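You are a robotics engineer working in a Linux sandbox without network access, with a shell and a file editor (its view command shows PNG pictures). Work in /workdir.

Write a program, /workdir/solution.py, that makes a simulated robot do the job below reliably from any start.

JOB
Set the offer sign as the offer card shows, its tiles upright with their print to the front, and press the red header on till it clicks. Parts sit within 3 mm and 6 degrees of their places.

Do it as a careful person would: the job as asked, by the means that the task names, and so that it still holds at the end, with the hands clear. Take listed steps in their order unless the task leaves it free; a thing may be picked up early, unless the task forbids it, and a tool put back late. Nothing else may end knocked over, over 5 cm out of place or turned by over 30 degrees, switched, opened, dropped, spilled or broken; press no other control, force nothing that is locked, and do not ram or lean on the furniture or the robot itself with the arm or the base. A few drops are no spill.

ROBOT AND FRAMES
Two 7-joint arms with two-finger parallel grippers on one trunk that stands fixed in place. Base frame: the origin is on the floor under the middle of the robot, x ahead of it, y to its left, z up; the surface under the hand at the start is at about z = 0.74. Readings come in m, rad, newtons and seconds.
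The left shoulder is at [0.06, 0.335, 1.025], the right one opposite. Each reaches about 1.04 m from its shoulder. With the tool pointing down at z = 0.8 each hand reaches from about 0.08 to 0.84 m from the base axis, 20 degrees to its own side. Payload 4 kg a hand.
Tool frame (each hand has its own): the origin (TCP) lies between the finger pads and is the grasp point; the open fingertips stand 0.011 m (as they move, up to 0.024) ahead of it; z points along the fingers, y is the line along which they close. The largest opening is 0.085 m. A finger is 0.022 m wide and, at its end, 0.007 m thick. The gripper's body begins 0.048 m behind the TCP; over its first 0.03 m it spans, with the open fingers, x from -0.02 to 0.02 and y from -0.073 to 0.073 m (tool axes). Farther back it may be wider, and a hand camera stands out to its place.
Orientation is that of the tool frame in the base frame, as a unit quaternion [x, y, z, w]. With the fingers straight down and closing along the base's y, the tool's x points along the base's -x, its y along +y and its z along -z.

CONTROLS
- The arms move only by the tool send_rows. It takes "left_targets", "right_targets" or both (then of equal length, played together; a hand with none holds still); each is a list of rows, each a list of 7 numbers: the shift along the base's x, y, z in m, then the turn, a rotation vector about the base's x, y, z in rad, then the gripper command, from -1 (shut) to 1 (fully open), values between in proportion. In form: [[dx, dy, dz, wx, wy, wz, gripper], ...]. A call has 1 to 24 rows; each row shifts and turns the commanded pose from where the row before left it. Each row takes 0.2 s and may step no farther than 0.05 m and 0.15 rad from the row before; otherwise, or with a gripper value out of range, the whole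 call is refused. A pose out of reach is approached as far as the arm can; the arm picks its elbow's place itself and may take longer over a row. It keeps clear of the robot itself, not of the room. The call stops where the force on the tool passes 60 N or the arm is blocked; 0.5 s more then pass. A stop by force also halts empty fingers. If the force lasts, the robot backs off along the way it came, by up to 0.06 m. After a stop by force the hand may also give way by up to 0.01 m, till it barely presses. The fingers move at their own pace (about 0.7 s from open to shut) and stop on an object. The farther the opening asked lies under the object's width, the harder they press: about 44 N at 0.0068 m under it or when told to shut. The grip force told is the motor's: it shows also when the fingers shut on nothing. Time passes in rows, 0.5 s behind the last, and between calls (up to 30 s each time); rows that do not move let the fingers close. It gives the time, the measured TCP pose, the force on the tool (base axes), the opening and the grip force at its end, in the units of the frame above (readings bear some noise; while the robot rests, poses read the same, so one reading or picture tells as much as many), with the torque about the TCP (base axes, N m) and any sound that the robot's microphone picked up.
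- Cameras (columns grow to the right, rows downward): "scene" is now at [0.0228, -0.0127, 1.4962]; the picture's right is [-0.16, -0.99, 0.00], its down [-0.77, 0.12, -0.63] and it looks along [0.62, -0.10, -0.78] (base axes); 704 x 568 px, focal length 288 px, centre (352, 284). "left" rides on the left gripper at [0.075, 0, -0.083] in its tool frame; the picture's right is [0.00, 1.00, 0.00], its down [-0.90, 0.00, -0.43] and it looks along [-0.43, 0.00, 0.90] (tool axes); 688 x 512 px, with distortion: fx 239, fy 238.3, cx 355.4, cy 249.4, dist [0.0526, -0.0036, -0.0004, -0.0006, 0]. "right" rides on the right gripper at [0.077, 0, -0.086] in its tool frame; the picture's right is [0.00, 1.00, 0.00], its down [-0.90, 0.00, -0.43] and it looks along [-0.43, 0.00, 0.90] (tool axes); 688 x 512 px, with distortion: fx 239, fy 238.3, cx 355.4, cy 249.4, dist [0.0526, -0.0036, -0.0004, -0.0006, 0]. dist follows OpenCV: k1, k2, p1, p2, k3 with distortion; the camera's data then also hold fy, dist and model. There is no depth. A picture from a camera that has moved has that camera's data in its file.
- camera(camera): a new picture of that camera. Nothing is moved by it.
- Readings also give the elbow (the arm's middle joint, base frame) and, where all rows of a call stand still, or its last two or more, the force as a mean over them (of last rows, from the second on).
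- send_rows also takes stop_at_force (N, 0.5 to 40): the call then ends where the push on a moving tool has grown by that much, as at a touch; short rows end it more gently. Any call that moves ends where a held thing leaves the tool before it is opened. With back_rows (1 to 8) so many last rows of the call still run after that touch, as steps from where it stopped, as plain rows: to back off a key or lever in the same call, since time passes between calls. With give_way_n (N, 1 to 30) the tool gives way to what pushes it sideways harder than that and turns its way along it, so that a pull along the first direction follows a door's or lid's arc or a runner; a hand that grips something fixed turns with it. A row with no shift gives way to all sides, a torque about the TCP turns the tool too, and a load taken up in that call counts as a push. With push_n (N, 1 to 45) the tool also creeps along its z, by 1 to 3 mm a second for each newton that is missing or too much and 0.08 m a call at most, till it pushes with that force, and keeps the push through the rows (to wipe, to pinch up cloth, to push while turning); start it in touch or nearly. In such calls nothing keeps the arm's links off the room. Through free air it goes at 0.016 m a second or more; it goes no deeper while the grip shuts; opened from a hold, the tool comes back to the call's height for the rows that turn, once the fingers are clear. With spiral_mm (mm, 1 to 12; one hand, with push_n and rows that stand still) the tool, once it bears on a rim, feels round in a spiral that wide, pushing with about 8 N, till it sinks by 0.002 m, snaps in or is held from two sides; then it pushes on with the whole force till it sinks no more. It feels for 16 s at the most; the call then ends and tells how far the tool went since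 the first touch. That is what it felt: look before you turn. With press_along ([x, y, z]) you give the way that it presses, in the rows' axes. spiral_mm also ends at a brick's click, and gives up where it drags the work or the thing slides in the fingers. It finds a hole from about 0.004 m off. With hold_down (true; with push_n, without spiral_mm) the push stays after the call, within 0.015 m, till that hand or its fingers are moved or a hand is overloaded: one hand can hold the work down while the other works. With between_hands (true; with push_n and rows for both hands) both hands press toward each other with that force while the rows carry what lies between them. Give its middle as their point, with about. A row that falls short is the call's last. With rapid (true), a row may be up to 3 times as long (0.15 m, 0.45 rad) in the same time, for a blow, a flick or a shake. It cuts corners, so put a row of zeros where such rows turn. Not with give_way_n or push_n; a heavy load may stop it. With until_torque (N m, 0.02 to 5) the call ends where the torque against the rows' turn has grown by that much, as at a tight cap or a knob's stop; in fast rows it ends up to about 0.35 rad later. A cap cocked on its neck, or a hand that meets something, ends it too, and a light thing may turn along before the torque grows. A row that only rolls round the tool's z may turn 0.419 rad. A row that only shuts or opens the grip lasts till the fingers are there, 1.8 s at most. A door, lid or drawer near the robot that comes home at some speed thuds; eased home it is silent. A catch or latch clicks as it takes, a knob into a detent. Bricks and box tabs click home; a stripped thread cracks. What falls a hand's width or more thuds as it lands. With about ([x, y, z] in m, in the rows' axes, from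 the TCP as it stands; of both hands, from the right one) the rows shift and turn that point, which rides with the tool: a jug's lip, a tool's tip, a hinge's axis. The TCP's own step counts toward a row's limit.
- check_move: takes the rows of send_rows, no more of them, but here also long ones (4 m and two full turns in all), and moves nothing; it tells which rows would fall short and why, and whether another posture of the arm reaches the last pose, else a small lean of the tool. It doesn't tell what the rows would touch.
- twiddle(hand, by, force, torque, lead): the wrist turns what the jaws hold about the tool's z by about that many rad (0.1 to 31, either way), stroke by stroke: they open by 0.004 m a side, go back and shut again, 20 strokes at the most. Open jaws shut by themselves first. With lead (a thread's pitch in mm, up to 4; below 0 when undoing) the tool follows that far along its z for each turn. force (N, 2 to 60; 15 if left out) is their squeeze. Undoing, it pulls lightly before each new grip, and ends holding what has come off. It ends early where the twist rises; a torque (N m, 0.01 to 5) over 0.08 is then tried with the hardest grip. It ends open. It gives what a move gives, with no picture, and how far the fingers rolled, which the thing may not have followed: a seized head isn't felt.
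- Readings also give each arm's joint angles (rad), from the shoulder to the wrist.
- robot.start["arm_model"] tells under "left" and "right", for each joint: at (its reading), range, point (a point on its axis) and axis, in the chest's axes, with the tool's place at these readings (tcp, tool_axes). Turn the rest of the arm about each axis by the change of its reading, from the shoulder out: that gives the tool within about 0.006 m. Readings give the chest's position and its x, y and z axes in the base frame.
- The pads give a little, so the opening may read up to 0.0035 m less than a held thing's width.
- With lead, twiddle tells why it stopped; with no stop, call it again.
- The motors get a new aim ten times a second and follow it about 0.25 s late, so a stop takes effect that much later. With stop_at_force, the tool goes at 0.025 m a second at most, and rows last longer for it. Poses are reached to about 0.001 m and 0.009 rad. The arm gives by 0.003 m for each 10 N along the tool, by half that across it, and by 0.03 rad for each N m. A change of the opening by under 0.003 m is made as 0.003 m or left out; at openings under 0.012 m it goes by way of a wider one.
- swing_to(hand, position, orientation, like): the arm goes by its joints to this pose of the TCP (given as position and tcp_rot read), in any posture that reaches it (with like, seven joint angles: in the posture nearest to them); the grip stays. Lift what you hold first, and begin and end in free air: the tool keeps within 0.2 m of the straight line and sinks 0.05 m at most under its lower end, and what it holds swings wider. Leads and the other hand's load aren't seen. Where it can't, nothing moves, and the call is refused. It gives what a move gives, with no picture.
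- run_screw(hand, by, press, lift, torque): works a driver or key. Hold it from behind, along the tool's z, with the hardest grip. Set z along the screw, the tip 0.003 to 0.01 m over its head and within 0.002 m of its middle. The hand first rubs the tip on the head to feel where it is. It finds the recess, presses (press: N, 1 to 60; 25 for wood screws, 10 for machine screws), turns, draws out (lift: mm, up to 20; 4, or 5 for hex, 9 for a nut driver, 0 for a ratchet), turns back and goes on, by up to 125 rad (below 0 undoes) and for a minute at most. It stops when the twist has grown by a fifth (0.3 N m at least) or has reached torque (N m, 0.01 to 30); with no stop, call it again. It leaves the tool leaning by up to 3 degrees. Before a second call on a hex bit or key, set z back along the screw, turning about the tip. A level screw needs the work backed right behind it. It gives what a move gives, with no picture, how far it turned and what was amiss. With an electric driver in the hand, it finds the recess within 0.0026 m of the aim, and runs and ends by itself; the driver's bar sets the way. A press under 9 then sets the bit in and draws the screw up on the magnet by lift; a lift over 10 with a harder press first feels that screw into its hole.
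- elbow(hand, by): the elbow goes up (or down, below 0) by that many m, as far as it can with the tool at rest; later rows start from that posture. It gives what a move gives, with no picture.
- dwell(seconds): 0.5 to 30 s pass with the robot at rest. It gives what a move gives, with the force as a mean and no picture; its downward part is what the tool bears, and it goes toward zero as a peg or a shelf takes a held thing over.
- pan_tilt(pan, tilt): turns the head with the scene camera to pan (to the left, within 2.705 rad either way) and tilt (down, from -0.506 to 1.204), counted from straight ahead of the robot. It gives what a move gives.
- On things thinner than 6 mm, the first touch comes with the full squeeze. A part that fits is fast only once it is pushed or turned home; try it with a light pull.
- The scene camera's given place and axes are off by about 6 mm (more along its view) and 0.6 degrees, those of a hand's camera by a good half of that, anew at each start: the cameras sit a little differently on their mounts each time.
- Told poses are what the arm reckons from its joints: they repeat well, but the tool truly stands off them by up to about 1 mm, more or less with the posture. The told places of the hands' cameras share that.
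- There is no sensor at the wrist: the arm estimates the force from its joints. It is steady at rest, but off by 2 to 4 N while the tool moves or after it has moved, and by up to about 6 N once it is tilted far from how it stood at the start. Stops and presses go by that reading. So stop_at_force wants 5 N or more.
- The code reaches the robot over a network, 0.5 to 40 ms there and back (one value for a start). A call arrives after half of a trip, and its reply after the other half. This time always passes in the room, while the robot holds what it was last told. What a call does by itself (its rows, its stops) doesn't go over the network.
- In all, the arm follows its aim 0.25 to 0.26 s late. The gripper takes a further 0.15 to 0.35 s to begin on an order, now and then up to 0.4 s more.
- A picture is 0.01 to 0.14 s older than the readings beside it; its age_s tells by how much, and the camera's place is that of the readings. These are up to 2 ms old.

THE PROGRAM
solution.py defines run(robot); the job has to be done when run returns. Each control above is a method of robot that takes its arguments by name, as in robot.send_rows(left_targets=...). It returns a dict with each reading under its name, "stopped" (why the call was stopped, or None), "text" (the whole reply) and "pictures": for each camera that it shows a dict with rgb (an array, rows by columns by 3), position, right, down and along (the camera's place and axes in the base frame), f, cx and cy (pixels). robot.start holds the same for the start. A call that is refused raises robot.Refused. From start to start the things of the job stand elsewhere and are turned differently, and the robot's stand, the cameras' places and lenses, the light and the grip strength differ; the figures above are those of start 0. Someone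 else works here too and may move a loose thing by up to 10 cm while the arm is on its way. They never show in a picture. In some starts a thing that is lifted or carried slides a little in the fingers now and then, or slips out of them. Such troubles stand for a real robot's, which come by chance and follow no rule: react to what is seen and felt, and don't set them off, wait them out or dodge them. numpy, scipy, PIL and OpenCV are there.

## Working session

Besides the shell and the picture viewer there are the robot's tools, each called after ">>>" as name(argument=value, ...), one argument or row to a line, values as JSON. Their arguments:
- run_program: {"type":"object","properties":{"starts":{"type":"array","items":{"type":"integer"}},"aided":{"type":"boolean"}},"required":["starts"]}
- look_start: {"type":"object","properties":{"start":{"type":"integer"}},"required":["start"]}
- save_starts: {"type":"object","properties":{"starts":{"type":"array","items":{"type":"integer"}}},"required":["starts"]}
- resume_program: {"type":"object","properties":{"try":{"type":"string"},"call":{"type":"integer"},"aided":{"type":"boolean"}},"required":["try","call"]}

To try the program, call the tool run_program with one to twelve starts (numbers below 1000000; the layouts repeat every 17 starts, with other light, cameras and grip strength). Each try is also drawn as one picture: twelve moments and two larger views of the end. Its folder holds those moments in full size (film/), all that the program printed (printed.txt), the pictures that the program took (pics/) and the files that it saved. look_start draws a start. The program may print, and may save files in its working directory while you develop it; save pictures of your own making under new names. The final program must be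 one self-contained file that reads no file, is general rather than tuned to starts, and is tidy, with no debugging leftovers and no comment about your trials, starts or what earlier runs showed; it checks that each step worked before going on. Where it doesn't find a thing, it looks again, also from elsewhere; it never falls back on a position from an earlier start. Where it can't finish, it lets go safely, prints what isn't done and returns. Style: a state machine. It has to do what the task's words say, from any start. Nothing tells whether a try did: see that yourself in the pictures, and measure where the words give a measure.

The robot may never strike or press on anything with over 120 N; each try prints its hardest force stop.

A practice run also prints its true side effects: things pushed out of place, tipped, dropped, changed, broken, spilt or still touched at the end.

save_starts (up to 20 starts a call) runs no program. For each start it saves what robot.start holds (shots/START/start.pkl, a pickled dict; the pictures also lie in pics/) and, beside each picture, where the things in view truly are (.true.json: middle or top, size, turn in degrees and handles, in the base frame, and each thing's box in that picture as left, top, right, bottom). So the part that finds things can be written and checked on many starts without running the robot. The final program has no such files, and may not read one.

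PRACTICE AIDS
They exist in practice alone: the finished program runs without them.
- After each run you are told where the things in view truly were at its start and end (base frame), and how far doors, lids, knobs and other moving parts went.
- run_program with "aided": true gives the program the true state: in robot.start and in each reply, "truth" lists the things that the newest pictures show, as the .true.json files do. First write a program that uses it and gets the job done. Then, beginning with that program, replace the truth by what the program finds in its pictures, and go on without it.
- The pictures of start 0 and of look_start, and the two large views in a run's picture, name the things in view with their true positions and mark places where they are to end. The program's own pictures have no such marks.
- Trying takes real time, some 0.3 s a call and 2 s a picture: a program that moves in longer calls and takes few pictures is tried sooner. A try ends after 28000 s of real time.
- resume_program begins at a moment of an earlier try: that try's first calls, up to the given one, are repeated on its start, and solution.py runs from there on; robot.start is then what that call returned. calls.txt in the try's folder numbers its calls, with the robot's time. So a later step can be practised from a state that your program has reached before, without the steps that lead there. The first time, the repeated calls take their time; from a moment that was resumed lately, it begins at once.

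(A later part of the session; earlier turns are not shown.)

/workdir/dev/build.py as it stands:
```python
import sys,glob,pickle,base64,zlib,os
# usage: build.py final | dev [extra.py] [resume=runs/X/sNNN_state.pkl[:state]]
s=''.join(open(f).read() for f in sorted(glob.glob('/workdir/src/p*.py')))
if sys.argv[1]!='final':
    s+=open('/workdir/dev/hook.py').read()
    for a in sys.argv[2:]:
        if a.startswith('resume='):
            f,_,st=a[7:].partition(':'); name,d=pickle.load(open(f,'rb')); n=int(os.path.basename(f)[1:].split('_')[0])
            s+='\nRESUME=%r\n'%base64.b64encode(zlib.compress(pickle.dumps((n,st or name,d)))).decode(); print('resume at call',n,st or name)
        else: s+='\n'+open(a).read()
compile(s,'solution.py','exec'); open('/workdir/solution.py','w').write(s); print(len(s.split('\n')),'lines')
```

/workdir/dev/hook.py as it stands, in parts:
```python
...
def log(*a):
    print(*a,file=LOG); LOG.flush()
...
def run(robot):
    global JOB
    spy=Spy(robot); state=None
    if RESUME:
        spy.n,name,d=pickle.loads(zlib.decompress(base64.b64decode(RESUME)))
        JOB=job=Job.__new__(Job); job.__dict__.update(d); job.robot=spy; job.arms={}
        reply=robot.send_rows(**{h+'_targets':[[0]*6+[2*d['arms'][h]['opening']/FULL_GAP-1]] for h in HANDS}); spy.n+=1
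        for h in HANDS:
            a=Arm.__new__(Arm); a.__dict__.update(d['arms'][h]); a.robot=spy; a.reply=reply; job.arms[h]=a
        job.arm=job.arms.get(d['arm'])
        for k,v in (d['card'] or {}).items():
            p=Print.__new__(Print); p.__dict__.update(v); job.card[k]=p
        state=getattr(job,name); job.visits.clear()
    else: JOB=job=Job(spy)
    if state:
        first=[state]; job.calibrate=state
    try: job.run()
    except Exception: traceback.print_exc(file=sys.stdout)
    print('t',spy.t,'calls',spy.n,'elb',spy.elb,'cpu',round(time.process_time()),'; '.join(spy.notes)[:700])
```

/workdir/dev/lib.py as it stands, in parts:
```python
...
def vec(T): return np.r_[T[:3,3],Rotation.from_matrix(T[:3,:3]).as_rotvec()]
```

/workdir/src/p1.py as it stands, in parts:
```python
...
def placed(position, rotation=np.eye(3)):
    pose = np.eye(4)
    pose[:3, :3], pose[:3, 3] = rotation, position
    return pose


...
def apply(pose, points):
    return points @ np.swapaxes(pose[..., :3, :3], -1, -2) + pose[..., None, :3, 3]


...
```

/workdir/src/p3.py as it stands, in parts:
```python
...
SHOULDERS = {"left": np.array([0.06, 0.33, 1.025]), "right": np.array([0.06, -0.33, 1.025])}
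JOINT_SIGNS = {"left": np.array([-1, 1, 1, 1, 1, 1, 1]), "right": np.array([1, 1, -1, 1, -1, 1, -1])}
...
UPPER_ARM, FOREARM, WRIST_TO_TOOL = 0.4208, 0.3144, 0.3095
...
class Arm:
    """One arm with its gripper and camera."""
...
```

```bash
cd /workdir && cat > dev/lg.sh <<'E'
#!/bin/bash
# lg.sh run from-pattern nlines
sed -n "/$2/,\$p" /workdir/runs/$1/log.txt | sed -E -e "s/_targets//; s/send_rows //; s/; the commanded.*//; s/'elb', \[[^]]*\], //; s/[{}'(),]//g; s/  +/ /g; s/stopped in row//; s/changed by.*//; s/stop_at_force/saf/; s/(left|right) hand://" | cut -c1-150 | head -${3:-30}
E
chmod +x dev/lg.sh; for s in 20 25 28 29 30 31 32; do echo == $s; dev/lg.sh 016_start$s "STATE set_header" 70 | grep -E "fit|saf|STATE" | head -11 | cut -c1-110; done
```

```text
== 20
STATE set_header after call 303 t 540.4 open 0
 fit HEADER red 0.98 [ 0.4 0.1 -2. 1.2 -0.1 -3.5] at [ 0.573 -0.0588 0.9516]
 fit FRAME dark 1.0 [-2.7 -0.2 2.4 7.3 9.6 0.3] at [ 0.6691 -0.059 0.7424]
 fit HEADER red 0.98 [ 0.1 -0.1 -0.3 6.5 -0.1 1.2] at [ 0.671 -0.0608 0.9562]
 #310 right: 6 saf: 10 t 547.9 r [0.6713 -0.036 0.9403] F [0.6 -1.3 2.8] gap 0.026 [-0.4 1.3 1.4] 
STATE check_header after call 312 t 550.1 open 0
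 fit FRAME dark 0.72 [ 0.3 0.8 -1.6 -0.1 0.2 -0.7] at [ 0.6721 -0.058 0.7384]
 fit HEADER red 0.98 [ -0.4 -0.3 -0.1 14.3 -24.5 10. ] at [ 0.6733 -0.0585 0.924 ]
STATE pick_header after call 316 t 559.7 open 0
 fit HEADER red 0.91 [ -1.8 -1.2 0.2 -0. 0. -12.2] at [ 0.6715 -0.0597 0.9242]
 #321 right: 7 saf: 10 t 574.3 r [0.6715 -0.0618 0.9364] F [1.5 -1.9 0.9] gap 0.0464 [-0.9 1.2 1.9] 
== 25
STATE set_header after call 266 t 504.7 open 0
 fit HEADER red 1.0 [ 0.9 -1.7 -1.2 7.7 1.6 4.4] at [ 0.5724 -0.0611 0.9529]
 fit FRAME dark 0.97 [0. 0. 0.1 2.1 1. 0. ] at [ 0.6712 -0.0599 0.7401]
 fit HEADER red 1.0 [ 0.1 -0.1 1.8 -19.6 2.2 1.9] at [ 0.6713 -0.06 0.9555]
 #273 right: 6 saf: 10 t 512.2 r [0.6712 -0.0601 0.9463] F [0.1 -3.2 -1.8] gap 0.0261 [-0.2 1.3 1.3]  6  the f
 fit HEADER red 1.0 [ 0. 0.1 0. -7.1 2.1 0.5] at [ 0.6719 -0.0588 0.955 ]
 #277 right: 6 saf: 10 t 516.1 r [0.6716 -0.0582 0.9478] F [0.6 -1.8 0.7] gap 0.0261 [-0.2 1.3 1.3]  6  the fo
 fit HEADER red 1.0 [ 0. 0.1 0.4 -22.8 2.5 1.2] at [ 0.6711 -0.0609 0.9535]
 #281 right: 6 saf: 10 t 519.7 r [0.6724 -0.0606 0.9479] F [-0.2 0.9 1.5] gap 0.0261 [-0.2 1.3 1.3]  5  the fo
 fit HEADER red 1.0 [-0.1 0.1 -0.2 -5.6 1.7 -1.7] at [ 0.6718 -0.0601 0.9522]
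 #285 right: 6 saf: 10 t 523.4 r [0.6709 -0.0608 0.9397] F [0.0 -1.2 8.5] gap 0.0261 [-0.2 1.2 1.3] 
== 28
STATE set_header after call 284 t 494.1 open 0
 fit HEADER red 1.0 [ 0.6 0.1 -1.5 -0.4 0.7 -3.9] at [ 0.5722 -0.0607 0.9521]
 fit FRAME dark 1.0 [ 0.5 -0.5 0.3 0.5 1.2 1.6] at [ 0.6708 -0.0613 0.7403]
 fit HEADER red 1.0 [-0. -0.1 0.3 -2.8 1.8 0. ] at [ 0.6717 -0.0621 0.9549]
 #291 right: 6 saf: 10 t 502.0 r [0.6708 -0.0613 0.9468] F [-3.3 -0.4 -0.3] gap 0.026 [-0.4 1.3 1.4]  6  the f
 fit HEADER red 1.0 [ 0.1 0. 0.9 -11.7 1. 0.7] at [ 0.6719 -0.0618 0.9555]
 #295 right: 6 saf: 10 t 505.9 r [0.6727 -0.0621 0.9493] F [0.1 1.0 -1.0] gap 0.026 [-0.4 1.3 1.4]  6  the for
 fit HEADER red 1.0 [-0.1 0.2 -0.6 -4.7 0.8 -2.3] at [ 0.6702 -0.0615 0.9524]
 #299 right: 6 saf: 10 t 509.4 r [0.6709 -0.0624 0.9465] F [-4.4 0.7 -2.4] gap 0.026 [-0.4 1.3 1.4]  6  the fo
 fit HEADER red 1.0 [ 0. -0.2 0.3 -1.3 2.5 -0.7] at [ 0.6729 -0.0616 0.9559]
 #303 right: 6 saf: 10 t 513.3 r [0.6706 -0.0623 0.9404] F [-2.4 1.8 4.1] gap 0.026 [-0.4 1.3 1.4] 
== 29
STATE set_header after call 260 t 451.4 open 0
 fit HEADER red 0.98 [ 0.3 2.3 -0.2 15.1 -0.1 3.9] at [0.6213 0.0426 0.9541]
 fit FRAME dark 0.96 [-0.1 -0.9 -0.3 -0.6 -0. 1.8] at [0.7207 0.0395 0.7397]
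 fit HEADER red 1.0 [ 0.1 0.6 -0.5 -8.8 0.2 -1.2] at [0.7209 0.0399 0.952 ]
 #267 left: 6 saf: 10 t 458.9 l [0.7204 0.0396 0.939] F [-0.2 1.2 5.1] gap 0.0259 [-0.9 1.3 1.8] 
STATE check_header after call 269 t 461.4 open 0
 fit FRAME dark 0.69 [ 0.4 0.9 0.8 2.5 -2.4 2.4] at [0.7212 0.0413 0.7408]
 fit HEADER red 0.99 [ -0.5 0.2 -0.4 -0. -25.6 0. ] at [0.7222 0.0412 0.9239]
STATE pick_header after call 273 t 472.8 open 0
STATE drag_header after call 273 t 472.8 open 0
 #279 right: 7 saf: 6 t 492.5 r [0.7214 0.0413 0.9729] F [0.5 1.1 1.4] gap 0.0 [-0.1 1.0 0.4]  7  the force on
== 30
STATE set_header after call 293 t 516.0 open 0
 fit HEADER red 0.98 [-0.1 0.4 3.6 34.3 3.5 -1.3] at [ 0.5705 -0.0083 0.9578]
 fit FRAME dark 0.87 [ 0.3 -2.7 -0.3 0.3 -0.2 -5.4] at [ 0.6703 -0.0107 0.7397]
 fit HEADER red 0.98 [ -0.2 0.2 -2.4 -27.2 1.1 2.7] at [ 0.6704 -0.0104 0.9511]
 #300 left: 6 saf: 10 t 522.5 l [0.6701 0.0212 0.9381] F [0.4 5.7 1.7] gap 0.0258 [-0.6 1.2 1.5] 
STATE check_header after call 302 t 525.7 open 0
 fit FRAME dark 0.69 [ 1.2 -2. 0.4 0.9 -2.8 -7. ] at [ 0.6712 -0.01 0.7404]
 fit HEADER red 0.99 [ -0.2 0.4 0.1 -10.8 -23.4 -5.9] at [ 0.6715 -0.0106 0.924 ]
STATE press_header after call 306 t 536.2 open 0
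 #309 left: 7 saf: 8 t 542.2 l [0.6667 -0.0085 0.9715] F [-0.9 1.6 2.5] gap 0.0 [0.5 0.8 -0.9]  7  the force o
STATE check_header after call 319 t 551.7 open 0
== 31
STATE set_header after call 260 t 459.2 open 0
 fit HEADER red 0.97 [ 0.9 -1.7 -2.2 0.5 2.4 0.7] at [ 0.571 -0.0618 0.9512]
 fit FRAME dark 0.93 [ 1.2 0.2 -0.9 2.3 -0.8 -0.1] at [ 0.6705 -0.0596 0.7391]
 fit HEADER red 0.98 [-0.1 -0. 0. 0.4 1.5 -0.2] at [ 0.6702 -0.0598 0.9524]
 #267 right: 6 saf: 10 t 467.0 r [0.6703 -0.0591 0.9394] F [0.4 0.9 5.3] gap 0.026 [-0.2 1.3 1.3] 
STATE check_header after call 269 t 469.7 open 0
 fit FRAME dark 0.69 [ 0.9 0.1 -1.2 -0.4 3. -1.1] at [ 0.6702 -0.0597 0.7388]
 fit HEADER red 0.98 [ -0.5 -0.2 0.3 10.7 -19.1 6.8] at [ 0.6718 -0.0598 0.9226]
STATE press_header after call 273 t 479.1 open 0
 #276 right: 7 saf: 8 t 485.8 r [0.6658 -0.0595 0.971] F [-1.8 -1.0 1.8] gap 0.0 [0.5 0.6 -0.9]  7  the force 
STATE check_header after call 284 t 493.4 open 0
== 32
STATE set_header after call 269 t 495.5 open 0
 fit HEADER red 1.0 [-0.5 0.1 -1.8 4.1 -1. 1. ] at [ 0.6213 -0.0104 0.952 ]
 fit FRAME dark 0.96 [ 0.6 -0.2 -0.2 1.5 -0.7 -1.7] at [ 0.7212 -0.0095 0.7398]
 fit HEADER red 1.0 [-0. -0.1 -0.3 4. 0.2 -0.2] at [ 0.7212 -0.0101 0.9534]
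 #276 right: 6 saf: 10 t 503.5 r [0.7204 -0.0123 0.9396] F [-1.8 -1.9 5.2] gap 0.026 [2.0 -1.4 -1.4] 
STATE check_header after call 278 t 505.9 open 0
 fit FRAME dark 0.64 [-0.4 -0.5 0.3 0.3 0.5 -1.8] at [ 0.7202 -0.0098 0.7403]
 fit HEADER red 1.0 [ 0.1 -0.8 -0.3 16.4 -23.6 12.4] at [ 0.7216 -0.0101 0.9235]
STATE pick_header after call 282 t 516.3 open 0
STATE drag_header after call 282 t 516.3 open 0
 #288 left: 7 saf: 6 t 536.4 l [0.7211 -0.0108 0.9715] F [3.1 -0.2 1.8] gap 0.0 [-0.2 1.0 0.4]  7  the force o
```

```bash
cd /workdir && dev/lg.sh 016_start33 "STATE set_header" 140 | grep -vE "swing_to|: 3 t" | cut -c1-120 | head -78; ls runs/016_start33/v{27,28,29,3}*png | cut -d/ -f3 | tr '\n' ' '
```

```text
STATE set_header after call 267 t 475.4 open 0
 #268 right: 9 t 477.3 r [0.5505 -0.0606 0.99] F [-1.9 -0.3 -0.5] gap 0.0 [-0.2 1.2 1.4]  7  the held thing left the too
STATE recover after call 268 t 477.3 open 0
 #271 right: 2 t 486.6 r [0.45 -0.3998 1.0804] F [-0.2 0.1 -0.7] gap 0.0 [-0.4 1.0 0.7] 
STATE check_header after call 271 t 486.6 open 0
 #272 right: 10 t 489.1 r [0.4905 -0.0996 0.9896] F [-0.4 -0.5 -0.6] gap 0.0 [-0.7 0.6 0.1] 
 #273 look v273_check_header_r
 fit FRAME dark 0.97 [ 1.3 -0.6 0.8 -1.7 -6.7 -0. ] at [ 0.6721 -0.0605 0.7408]
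 fit HEADER red 0.01 [ -0.5 -1.2 -0.7 7.3 0.8 -13.9] at [ 0.6634 -0.0343 0.9247]
STATE find_header after call 273 t 489.1 open 0
 #275 right: 2 t 493.1 r [0.4501 -0.4001 1.0802] F [0.3 0.7 -0.6] gap 0.0 [-0.4 1.0 0.6] 
 #278 right: 2 t 499.5 r [0.4136 -0.0571 1.0505] F [-0.2 -1.3 -1.4] gap 0.0 [0.3 0.9 -0.9] 
 #279 look v279_find_header_r
 fit HEADER red 0.86 [ 3. 3.6 1.8 -1.3 100.5 -2.5] at [ 0.5346 -0.0515 0.7608]
 fit HEADER red 0.86 [ 2.9 -3.9 1.6 0.5 87.1 -5.3] at [ 0.5362 -0.0611 0.7669]
 fit HEADER red 1.0 [ 0.9 0.2 -0.3 1.8 -14. 2. ] at [ 0.5363 -0.0565 0.7521]
 fit HEADER red 0.99 [ 3.8 1.7 0.8 -0.8 -25.7 14.4] at [ 0.5356 -0.0566 0.7555]
 #281 right: 4 t 509.1 r [0.4743 -0.0432 0.9353] F [-0.8 0.1 -0.3] gap 0.0 [1.0 0.7 1.2] 
 #282 look v282_find_header_r
 fit HEADER red 0.97 [ 1.7 0.2 -0.7 4. 1.2 -5.6] at [ 0.5356 -0.0565 0.7504]
STATE pick_header after call 282 t 509.1 open 0
 #285 right: 6 t 515.4 r [0.5288 -0.0326 0.8238] F [-1.2 0.4 -0.9] gap 0.058 [0.0 0.9 1.3] 
 #286 look v286_pick_header_r
 fit HEADER red 0.99 [-2.1 0.1 -1.4 3. -1.1 2. ] at [ 0.5343 -0.057 0.7509]
 #287 right: 7 saf: 10 t 518.4 r [0.5268 -0.0331 0.7638] F [-0.4 -0.2 -1.2] gap 0.058 [0.0 0.8 1.3] 
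 #288 look v288_pick_header_r
 fit HEADER red 0.99 [-2.2 0.4 -0.2 0.3 -1.1 2.8] at [ 0.5343 -0.0575 0.7508]
 #289 right: 1 t 519.9 r [0.5267 -0.0331 0.764] F [-0.4 -0.5 -0.7] gap 0.0376 [0.0 0.8 1.3] 
STATE turn_header after call 290 t 521.0 open 0
 #291 right: 8 t 523.2 r [0.5264 -0.0338 1.0507] F [-0.1 1.0 -3.7] gap 0.0376 [0.0 1.5 1.3] 
 #295 right: 2 t 536.8 r [0.5 -0.1668 1.0288] F [-0.8 -0.2 -0.9] gap 0.0376 [-1.1 1.0 -1.5] 
 #297 left: 2 t 549.4 l [0.504 0.1663 1.1168] F [-1.1 -1.9 -1.5] gap 0.0496 [2.1 -1.2 0.9] 
 #300 look v300_turn_header_l
 fit HEADER red 0.9 [-0.5 -0.8 -2.1 -8.4 0.2 -0.7] at [ 0.5215 -0.0311 1.0384]
 #301 left: 5 saf: 10 t 554.1 l [0.5183 0.0169 1.0898] F [-2.6 -1.8 -1.8] gap 0.0496 [2.0 -0.9 0.7] 
 #302 look v302_turn_header_l
 fit HEADER red 0.85 [-0. -1.2 -1.7 -2.1 1.8 0.1] at [ 0.522 -0.0326 1.037 ]
 #303 left: 6 saf: 10 t 556.5 l [0.5316 -0.014 1.0636] F [-0.1 -2.4 -1.1] gap 0.0496 [1.9 -0.8 0.8] 
 #304 left: 1 t 558.4 l [0.5317 -0.0136 1.0636] F [-1.9 -2.1 -1.8] gap 0.026 [1.9 -0.8 0.8] 
 #305 right: 1 t 559.5 r [0.5008 -0.0466 1.0293] F [-0.5 -0.5 -1.6] gap 0.0583 [-1.3 0.7 -1.6] 
 #306 right: 5 t 561.0 r [0.4752 -0.2234 1.0794] F [-0.5 -0.2 -0.4] gap 0.0583 [-1.0 1.2 -1.6] 
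 #308 right: 2 t 569.1 r [0.4502 -0.3998 1.0799] F [-0.8 0.7 -2.5] gap 0.0583 [-0.4 1.0 0.6] 
STATE recover after call 310 t 569.1 open 0
 #312 left: 6 t 574.1 l [0.4933 -0.0338 0.805] F [-0.1 -0.2 3.6] gap 0.026 [1.5 -1.6 1.5] 
 #313 left: 13 saf: 8 t 575.1 l [0.4927 -0.0338 0.8045] F [-1.6 -0.2 -1.8] gap 0.026 [1.5 -1.6 1.5]  3  the force on the
 #314 left: 1 t 576.5 l [0.4912 -0.0352 0.8073] F [-1.7 -2.5 1.6] gap 0.046 [1.5 -1.6 1.5] 
 #315 left: 2 t 577.4 l [0.4908 -0.0328 0.8543] F [-1.0 1.0 -3.2] gap 0.0464 [1.5 -1.6 1.4] 
 #316 left: 6 t 579.1 l [0.4916 -0.0328 1.0502] F [-2.0 -0.8 -2.5] gap 0.0464 [1.5 -1.5 1.1] 
 #318 left: 2 t 588.1 l [0.4503 0.2803 1.0799] F [-1.9 -3.4 0.2] gap 0.0464 [-0.2 0.9 0.1] 
STATE check_header after call 318 t 588.1 open 0
 #319 left: 10 t 591.5 l [0.4911 -0.02 0.99] F [-1.2 -2.3 0.2] gap 0.0464 [-0.2 0.7 -0.6] 
 #320 look v320_check_header_l
 fit FRAME dark 0.99 [ 0. 1.2 -0.2 4.4 -0.7 3.8] at [ 0.6708 -0.0587 0.7398]
 fit HEADER red 0.02 [-1.2 1. -0.8 -6.8 0.4 10.3] at [ 0.674 -0.0402 0.9345]
STATE find_header after call 320 t 591.5 open 0
 #322 left: 2 t 596.7 l [0.4501 0.2801 1.0796] F [0.0 -3.6 -2.0] gap 0.0464 [-0.2 0.9 0.1] 
 #325 left: 2 t 603.5 l [0.5809 0.1479 1.05] F [-0.3 -3.0 0.2] gap 0.0464 [0.0 0.9 -0.4] 
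 #326 look v326_find_header_l
 fit HEADER red 0.54 [ 2. 0.5 0.9 -12. -0.1 21.4] at [0.6892 0.1499 0.7599]
 fit HEADER red 0.54 [ 0.8 -1.8 -1.1 15.9 -0.2 2.2] at [0.6883 0.1496 0.7642]
 fit HEADER red 0.81 [ -2.1 -4.2 0.2 -3.1 -4. -12.2] at [0.6933 0.1436 0.7551]
 fit HEADER red 0.92 [ -3.2 1.1 -0.4 1.5 -1.8 -30.9] at [0.6886 0.1441 0.7625]
 #329 look v329_find_header_l
 fit HEADER red 1.0 [-2.3 0.5 2.8 21.9 0. 2.6] at [0.6886 0.147 0.7648]
STATE pick_header after call 329 t 608.4 open 0
STATE drag_header after call 329 t 608.4 open 0
 #332 left: 6 t 615.6 l [0.6885 0.1472 0.8241] F [-1.1 -2.1 0.0] gap 0.0 [0.2 0.4 -0.5] 
 #333 left: 7 saf: 6 t 617.7 l [0.6891 0.1472 0.8085] F [-1.7 -1.7 -1.4] gap 0.0 [0.2 0.4 -0.5]  7  the force on the too
 #334 left: 1 t 618.4 l [0.6891 0.1472 0.8084] F [-3.4 -1.5 6.5] gap 0.0 [0.2 0.4 -0.5] 
 #335 left: 13 t 621.5 l [0.6154 0.0781 0.8026] F [0.1 -3.0 -1.0] gap 0.0 [0.2 0.3 -0.7] 
 #336 left: 2 t 622.5 l [0.6138 0.0777 0.8425] F [-0.3 -2.8 -2.0] gap 0.0 [0.2 0.4 -0.7] 
STATE find_header after call 336 t 622.5 open 0
 #337 left: 7 t 624.4 l [0.559 0.0784 1.05] F [0.6 -2.5 -0.5] gap 0.0 [0.2 0.9 -0.7] 
 #339 left: 2 t 631.7 l [0.4505 0.2794 1.0804] F [-0.4 -2.6 -0.3] gap 0.0 [-0.2 0.9 0.1] 
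 #342 left: 2 t 638.5 l [0.5071 0.0838 1.0499] F [-0.9 -1.6 -0.3] gap 0.0 [0.2 0.9 -0.7] 
 #343 look v343_find_header_l
 fit HEADER red 0.49 [ 0.6 0.2 -0. -0.1 1. -11.6] at [0.6189 0.0881 0.759 ]
 fit HEADER red 0.49 [-3.7 -0.1 0. 1.6 -0.2 54.9] at [0.6157 0.0878 0.7653]
v273_check_header_r.png v279_find_header_r.png v282_find_header_r.png v286_pick_header_r.png v288_pick_header_r.png v300_turn_header_l.png v302_turn_header_l.png v320_check_header_l.png v326_find_header_l.png v329_find_header_l.png v343_find_header_l.png v346_find_header_l.png v350_find_header_l.png v354_find_header_l.png v361_find_header_l.png v364_find_header_l.png v368_find_header_l.png v372_find_header_l.png v379_find_header_l.png v382_find_header_l.png v385_find_header_l.png v389_find_header_l.png ls: cannot access 'runs/016_start33/v29*png': No such file or directory
```

```bash
cd /workdir && grep -n "REFUSED" runs/016*/log.txt | cut -c1-140; cat > dev/d11.py <<'E'
from lib import *
def forward(hand,j):
    a=JOINT_SIGNS[hand]*j
    up=Rotation.from_euler("ZY",a[:2]); fo=up*Rotation.from_euler("ZY",a[2:4]); to=fo*Rotation.from_euler("ZYZ",a[4:7]+(0,0,np.pi))
    return placed(SHOULDERS[hand]+up.apply((0,0,UPPER_ARM))+fo.apply((0,0,FOREARM))+to.apply((0,0,WRIST_TO_TOOL)),to.as_matrix())
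if __name__=='__main__':
  A=np.array([0.67,0.881,-0.061,0.476,0.045,1.785,1.995]);B=np.array([0.05,0.37,0,1.7,-0.94,1.04,-0.33]);N=np.array([1.353,0.11,0.712,1.749,0.225,0.972,-0.749])
  for a,b in((A,B),(A,N),(N,B)):
    print(np.array([forward('left',a+(b-a)*t)[:3,3] for t in np.linspace(0,1,7)]).T)
  print(vec(forward('left',B)))
E
cd dev && python3 d11.py
```

```text
runs/016_start33/log.txt:468:  #292 swing_to REFUSED it found no way there; nothing moved
runs/016_start33/log.txt:487:  #309 swing_to REFUSED it found no way there; nothing moved
runs/016_start33/log.txt:488:  #310 swing_to REFUSED it found no way there; nothing moved
[[ 0.5491  0.5464  0.5406  0.5357  0.5343  0.5363  0.539 ]
 [-0.0699 -0.048  -0.0267 -0.005   0.0196  0.0503  0.0902]
 [ 1.0502  1.0436  1.0418  1.0442  1.049   1.0533  1.0536]]
[[ 0.5491  0.5308  0.5151  0.5004  0.4853  0.468   0.446 ]
 [-0.0699 -0.0664 -0.0484 -0.0184  0.0203  0.0636  0.1066]
 [ 1.0502  1.0665  1.0837  1.0984  1.1057  1.101   1.0811]]
[[0.446  0.4406 0.441  0.4496 0.4683 0.4984 0.539 ]
 [0.1066 0.1041 0.0971 0.088  0.0804 0.0792 0.0902]
 [1.0811 1.0543 1.034  1.0223 1.0211 1.0314 1.0536]]
[ 0.539   0.0902  1.0536  2.1647  0.8777 -0.1541]
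```

```bash
cd /workdir && cat > dev/x3.py <<'E'
def forward(hand,j):
    a=JOINT_SIGNS[hand]*j
    up=Rotation.from_euler("ZY",a[:2]); fo=up*Rotation.from_euler("ZY",a[2:4]); to=fo*Rotation.from_euler("ZYZ",a[4:7]+(0,0,np.pi))
    return placed(SHOULDERS[hand]+up.apply((0,0,UPPER_ARM))+fo.apply((0,0,FOREARM))+to.apply((0,0,WRIST_TO_TOOL)),to.as_matrix())
_sw=Arm.swing
def swing(self,tool,B):
    A=self['joint angles']
    def tr(name,j):
        t0=self.robot.t; ok=_sw(self,forward(self.hand,j),j); print(name,ok,round(self.robot.t-t0,1),(self['joint angles']-j).round(2) if ok else '')
        if ok: print('   back',_sw(self,forward(self.hand,A),A))
    tr('direct',B)
    for f in (.9,.75,.5): tr(f'part {f}',A+f*(B-A))
    tr('j7 only',np.r_[A[:6],B[6]]); tr('no j7',np.r_[B[:6],A[6]])
    tr('j7 -4',np.r_[A[:6],-2.2])
    raise SystemExit
Arm.swing=swing
E
python3 dev/build.py dev dev/x3.py resume=runs/013_start5/s058_turn_header.pkl; sed -i 's/except Exception: traceback.print_exc(file=sys.stdout)/except SystemExit: pass\n    except Exception: traceback.print_exc(file=sys.stdout,limit=-3)/' dev/hook.py; python3 dev/build.py dev dev/x3.py resume=runs/013_start5/s058_turn_header.pkl
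```

```text
resume at call 58 turn_header
1382 lines
resume at call 58 turn_header
1383 lines
```

>>> resume_program(
  try="013_start5",
  call=58,
)

```text
start 5: the program ran to its end; ended at 208 s after 13 calls; force stops 0; side effects: offer header is still touched; picture: runs/017_start5/film.png
truly, at the start (base frame, m): letter n tile middle [0.535, 0.272, 0.769], turned -97.0 degrees; figure seven tile middle [0.526, 0.203, 0.769], turned -97.0 degrees; letter s tile middle [0.518, 0.133, 0.769], turned -97.0 degrees; stroke tile middle [0.619, 0.262, 0.769], turned -97.0 degrees; letter d tile middle [0.602, 0.123, 0.769], turned -97.0 degrees; letter l tile middle [0.704, 0.252, 0.769], turned -97.0 degrees; letter p tile middle [0.678, -0.287, 0.769], turned -90.0 degrees; letter y tile middle [0.678, -0.357, 0.769], turned -90.0 degrees; rupee tile middle [0.678, -0.427, 0.769], turned -90.0 degrees; letter i tile middle [0.763, -0.287, 0.769], turned -90.0 degrees; figure nine tile middle [0.763, -0.357, 0.769], turned -90.0 degrees; letter o tile middle [0.763, -0.427, 0.769], turned -90.0 degrees; red sign header middle [0.606, -0.107, 0.753], turned -134.0 degrees; figure six tile middle [0.611, 0.193, 0.769], turned -97.0 degrees; tile stand middle [0.611, 0.193, 0.748], turned -97.0 degrees
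truly, at the end (base frame, m): letter n tile middle [0.535, 0.272, 0.769], turned -97.0 degrees; figure seven tile middle [0.526, 0.203, 0.769], turned -97.0 degrees; letter s tile middle [0.518, 0.133, 0.769], turned -97.0 degrees; stroke tile middle [0.619, 0.262, 0.769], turned -97.0 degrees; letter d tile middle [0.602, 0.123, 0.769], turned -97.0 degrees; letter l tile middle [0.704, 0.252, 0.769], turned -97.0 degrees; letter p tile middle [0.678, -0.287, 0.769], turned -90.0 degrees; letter y tile middle [0.678, -0.357, 0.769], turned -90.0 degrees; rupee tile middle [0.678, -0.427, 0.769], turned -90.0 degrees; letter i tile middle [0.763, -0.287, 0.769], turned -90.0 degrees; figure nine tile middle [0.763, -0.357, 0.769], turned -90.0 degrees; letter o tile middle [0.763, -0.427, 0.769], turned -90.0 degrees; red sign header middle [0.572, -0.059, 1.04], turned -154.0 degrees; figure six tile middle [0.611, 0.193, 0.769], turned -97.0 degrees; tile stand middle [0.611, 0.193, 0.748], turned -97.0 degrees; red bumper middle [0.67, -0.59, 0.751], turned -90.0 degrees
direct False 0.0 
part 0.9 False 0.0 
part 0.75 False 0.0 
part 0.5 True 4.5 [-0.   -0.   -0.    0.    0.   -0.    0.01]
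   back True
j7 only True 7.3 [ 0.    0.    0.03 -0.   -0.02  0.    0.01]
   back True
no j7 True 3.9 [-0.01  0.   -0.01 -0.    0.01  0.    0.  ]
   back True
j7 -4 True 12.8 [ 0.01 -0.    0.06  0.   -0.05  0.    0.02]
   back True
t 208.3 calls 71 elb 0.3371 cpu 1
```

```bash
cd /workdir && for p in "20 #9[5-9]\|#10[0-5]" "20 #1[89][0-9]" "28 #24[3-9]\|#25[0-9]\|#26[01]"; do set -- $p; echo "== $1"; grep -A2 "$2" runs/016_start$1/log.txt | grep -E "fit (TILE|FRAME)|stop_at" | sed -E "s/send_rows.*\('[lr]',//; s/'gap.*\]\)//; s/stopped.*/STOP/; s/  +/ /g" | cut -c1-100 | head -14; done; dev/lg.sh 016_start20 "STATE find_header" 60 | grep -E "STATE|fit" | cut -c1-100 | head -20
```

```text
== 20
 fit FRAME dark 0.95 [-2.7 -0.9 0.1 -0.6 -2.2 -5.1] at [ 0.6691 -0.0597 0.7401]
 fit TILE any 0.8 [ 0. -0.1 -0.8 -0.1 1.3 -1.5] at [ 0.6728 -0.1361 0.9531]
 fit FRAME dark 0.93 [-2.4 -1.6 0.8 -0.7 -0.7 -4. ] at [ 0.6694 -0.0603 0.7408]
 fit TILE any 0.84 [ 0.1 0. -0.7 0.1 -5.2 0.1] at [ 0.6686 -0.1369 0.9443]
 #100 [0.664, -0.1377, 0.9618], 'F', [0.8, 1.6, 0.4], STOP
 fit FRAME dark 0.94 [-3.3 -1.2 0.1 0.9 1.4 -0.3] at [ 0.6686 -0.06 0.7401]
 fit TILE any 0.85 [-0.1 -0. -0.4 0. 0.4 0.3] at [ 0.6688 -0.1369 0.9489]
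 fit FRAME dark 0.93 [-3.3 -1.2 0.4 0.5 2. -1.4] at [ 0.6685 -0.06 0.7404]
 fit TILE any 0.85 [ 0. 0. -0.2 -0.1 -1.3 0.4] at [ 0.6688 -0.1367 0.9442]
 #106 [0.6635, -0.1366, 0.9471], 'F', [0.5, 0.5, 0.5], 
== 20
 fit FRAME dark 0.85 [ 1.9 -0.2 1.4 -5.7 -12.1 2.3] at [ 0.6738 -0.059 0.7414]
 fit TILE any 0.69 [ 0. 0.1 -0.3 -0.2 -3.7 -0.4] at [ 0.6718 -0.1345 0.9441]
 #182 [0.6682, -0.1349, 0.9636], 'F', [-0.9, -1.2, 1.6], STOP
 fit FRAME dark 0.86 [ 0.3 -0.1 0.3 -6.1 -8.9 3.3] at [ 0.6721 -0.0588 0.7403]
 fit TILE any 0.8 [-0.2 -0. -0.2 -0.3 2.1 -0.3] at [ 0.6716 -0.1335 0.9494]
 fit FRAME dark 0.85 [ 0.7 -1.1 0.9 -7.4 -7.8 0.7] at [ 0.6725 -0.0598 0.7409]
 fit TILE any 0.83 [-0. 0. -0.1 -0.3 0.7 -0.1] at [ 0.6704 -0.1336 0.9456]
 #188 [0.6671, -0.1352, 0.9633], 'F', [-1.7, -0.4, 0.8], STOP
 fit FRAME dark 0.85 [ 0. -0.1 0.1 -4.8 -5.9 1.7] at [ 0.6718 -0.0589 0.7401]
 fit TILE any 0.79 [ 0. 0. 0.2 -0.2 -0. -0.2] at [ 0.6709 -0.1343 0.9484]
 #192 [0.6686, -0.1345, 0.9641], 'F', [-1.4, -1.1, 1.5], STOP
 fit FRAME dark 0.87 [ -0.6 -2.5 -0.4 -10.7 -7.2 3.1] at [ 0.6713 -0.0613 0.7396]
 fit TILE any 0.68 [ 0. -0.1 -0.2 -0.2 -4. -0.4] at [ 0.6713 -0.1348 0.9476]
 #196 [0.6665, -0.1356, 0.9485], 'F', [2.6, -0.3, 1.8], 
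== 28
 fit FRAME dark 0.94 [-0.8 -0.6 0.9 -2.4 1.2 2.5] at [ 0.6695 -0.0614 0.7409]
 fit TILE any 0.96 [-0. 0.1 -1.5 -0.4 -4.4 0.6] at [ 0.6701 -0.1377 0.953 ]
 fit FRAME dark 0.97 [-1. -0.9 0.8 -3.1 2.8 5.1] at [ 0.6693 -0.0617 0.7408]
 fit TILE any 0.94 [-0.1 0.1 -0.7 -0.2 -1.7 0.4] at [ 0.6702 -0.1375 0.9453]
 #247 [0.6642, -0.1377, 0.9614], 'F', [1.3, -0.6, 0.9], STOP
 fit FRAME dark 0.95 [-0.9 -0.4 0.4 -1.5 2.7 6.4] at [ 0.6694 -0.0612 0.7404]
 fit TILE any 0.96 [-0. -0. -0.3 -0.2 -1. 0.9] at [ 0.6698 -0.1386 0.9487]
 #251 [0.664, -0.1377, 0.9613], 'F', [0.6, -0.9, 0.2], STOP
 fit FRAME dark 0.92 [-0.7 -0.1 -0.1 -3.3 2.6 4.3] at [ 0.6696 -0.0608 0.7399]
 fit TILE any 0.85 [-0. 0. -0.2 0.1 0.1 0.6] at [ 0.6699 -0.138 0.9482]
 fit FRAME dark 0.95 [-0.9 -0.3 0.3 -2.2 2.2 3.9] at [ 0.6694 -0.0611 0.7403]
 fit TILE any 0.94 [-0.1 0. -0. -0.1 0.5 -0.3] at [ 0.6709 -0.1373 0.9451]
 #257 [0.6642, -0.1377, 0.9613], 'F', [1.1, 1.0, 0.4], STOP
 fit FRAME dark 0.93 [-0.8 -0.2 -0.3 -3.3 1.4 3.5] at [ 0.6695 -0.061 0.7397]
STATE find_header after call 272 t 476.7 open 0
 fit HEADER red 0.87 [ -0.2 1.4 -1. 2.6 -15.3 0.7] at [ 0.5593 -0.0915 0.758 ]
 fit HEADER red 0.81 [ 0.6 -1.6 -2.4 8.1 -24.5 1.3] at [ 0.5583 -0.0924 0.7629]
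 fit HEADER red 0.48 [-0.4 -2.1 1. 6.7 -0.1 -2. ] at [ 0.5567 -0.0954 0.7534]
 fit HEADER red 0.53 [-2. 0.3 0.1 12.6 -2.2 -4.9] at [ 0.5538 -0.0925 0.7613]
 fit HEADER red 0.98 [-0.3 0.2 -2.5 -5.8 -5.4 0.3] at [ 0.5589 -0.0913 0.7555]
STATE pick_header after call 281 t 491.5 open 0
 fit HEADER red 0.0 [ 0. 0. 0. 0. -0. -0.] at [ 0.5589 -0.0913 0.759 ]
STATE find_header after call 285 t 503.3 open 0
 fit HEADER red 0.87 [ -0.7 0. -1.1 1.3 -14.7 -4.1] at [ 0.5775 -0.0346 0.7579]
 fit HEADER red 0.81 [ -0.3 -1.1 -2.3 6.9 -25.3 -3.5] at [ 0.5765 -0.0357 0.763 ]
 fit HEADER red 0.48 [-0.4 -1.6 0. 9. -0.6 -2. ] at [ 0.5748 -0.0384 0.7534]
 fit HEADER red 0.53 [-2. 1.9 -0.4 14.5 -2.3 -4. ] at [ 0.5721 -0.0357 0.7613]
 fit HEADER red 1.0 [-0. 1.3 -1.9 -5.1 -3.6 2.3] at [ 0.5773 -0.0333 0.7561]
STATE pick_header after call 295 t 523.3 open 0
 fit HEADER red 0.9 [-0.7 -2.2 0.1 1.7 -0.1 -5.2] at [ 0.5771 -0.0356 0.7591]
 fit HEADER red 1.0 [-0.9 -0.2 -1.8 -1. 0.1 1.7] at [ 0.5763 -0.0359 0.7572]
STATE set_header after call 303 t 540.4 open 0
 fit HEADER red 0.98 [ 0.4 0.1 -2. 1.2 -0.1 -3.5] at [ 0.573 -0.0588 0.9516]
 fit FRAME dark 1.0 [-2.7 -0.2 2.4 7.3 9.6 0.3] at [ 0.6691 -0.059 0.7424]
```

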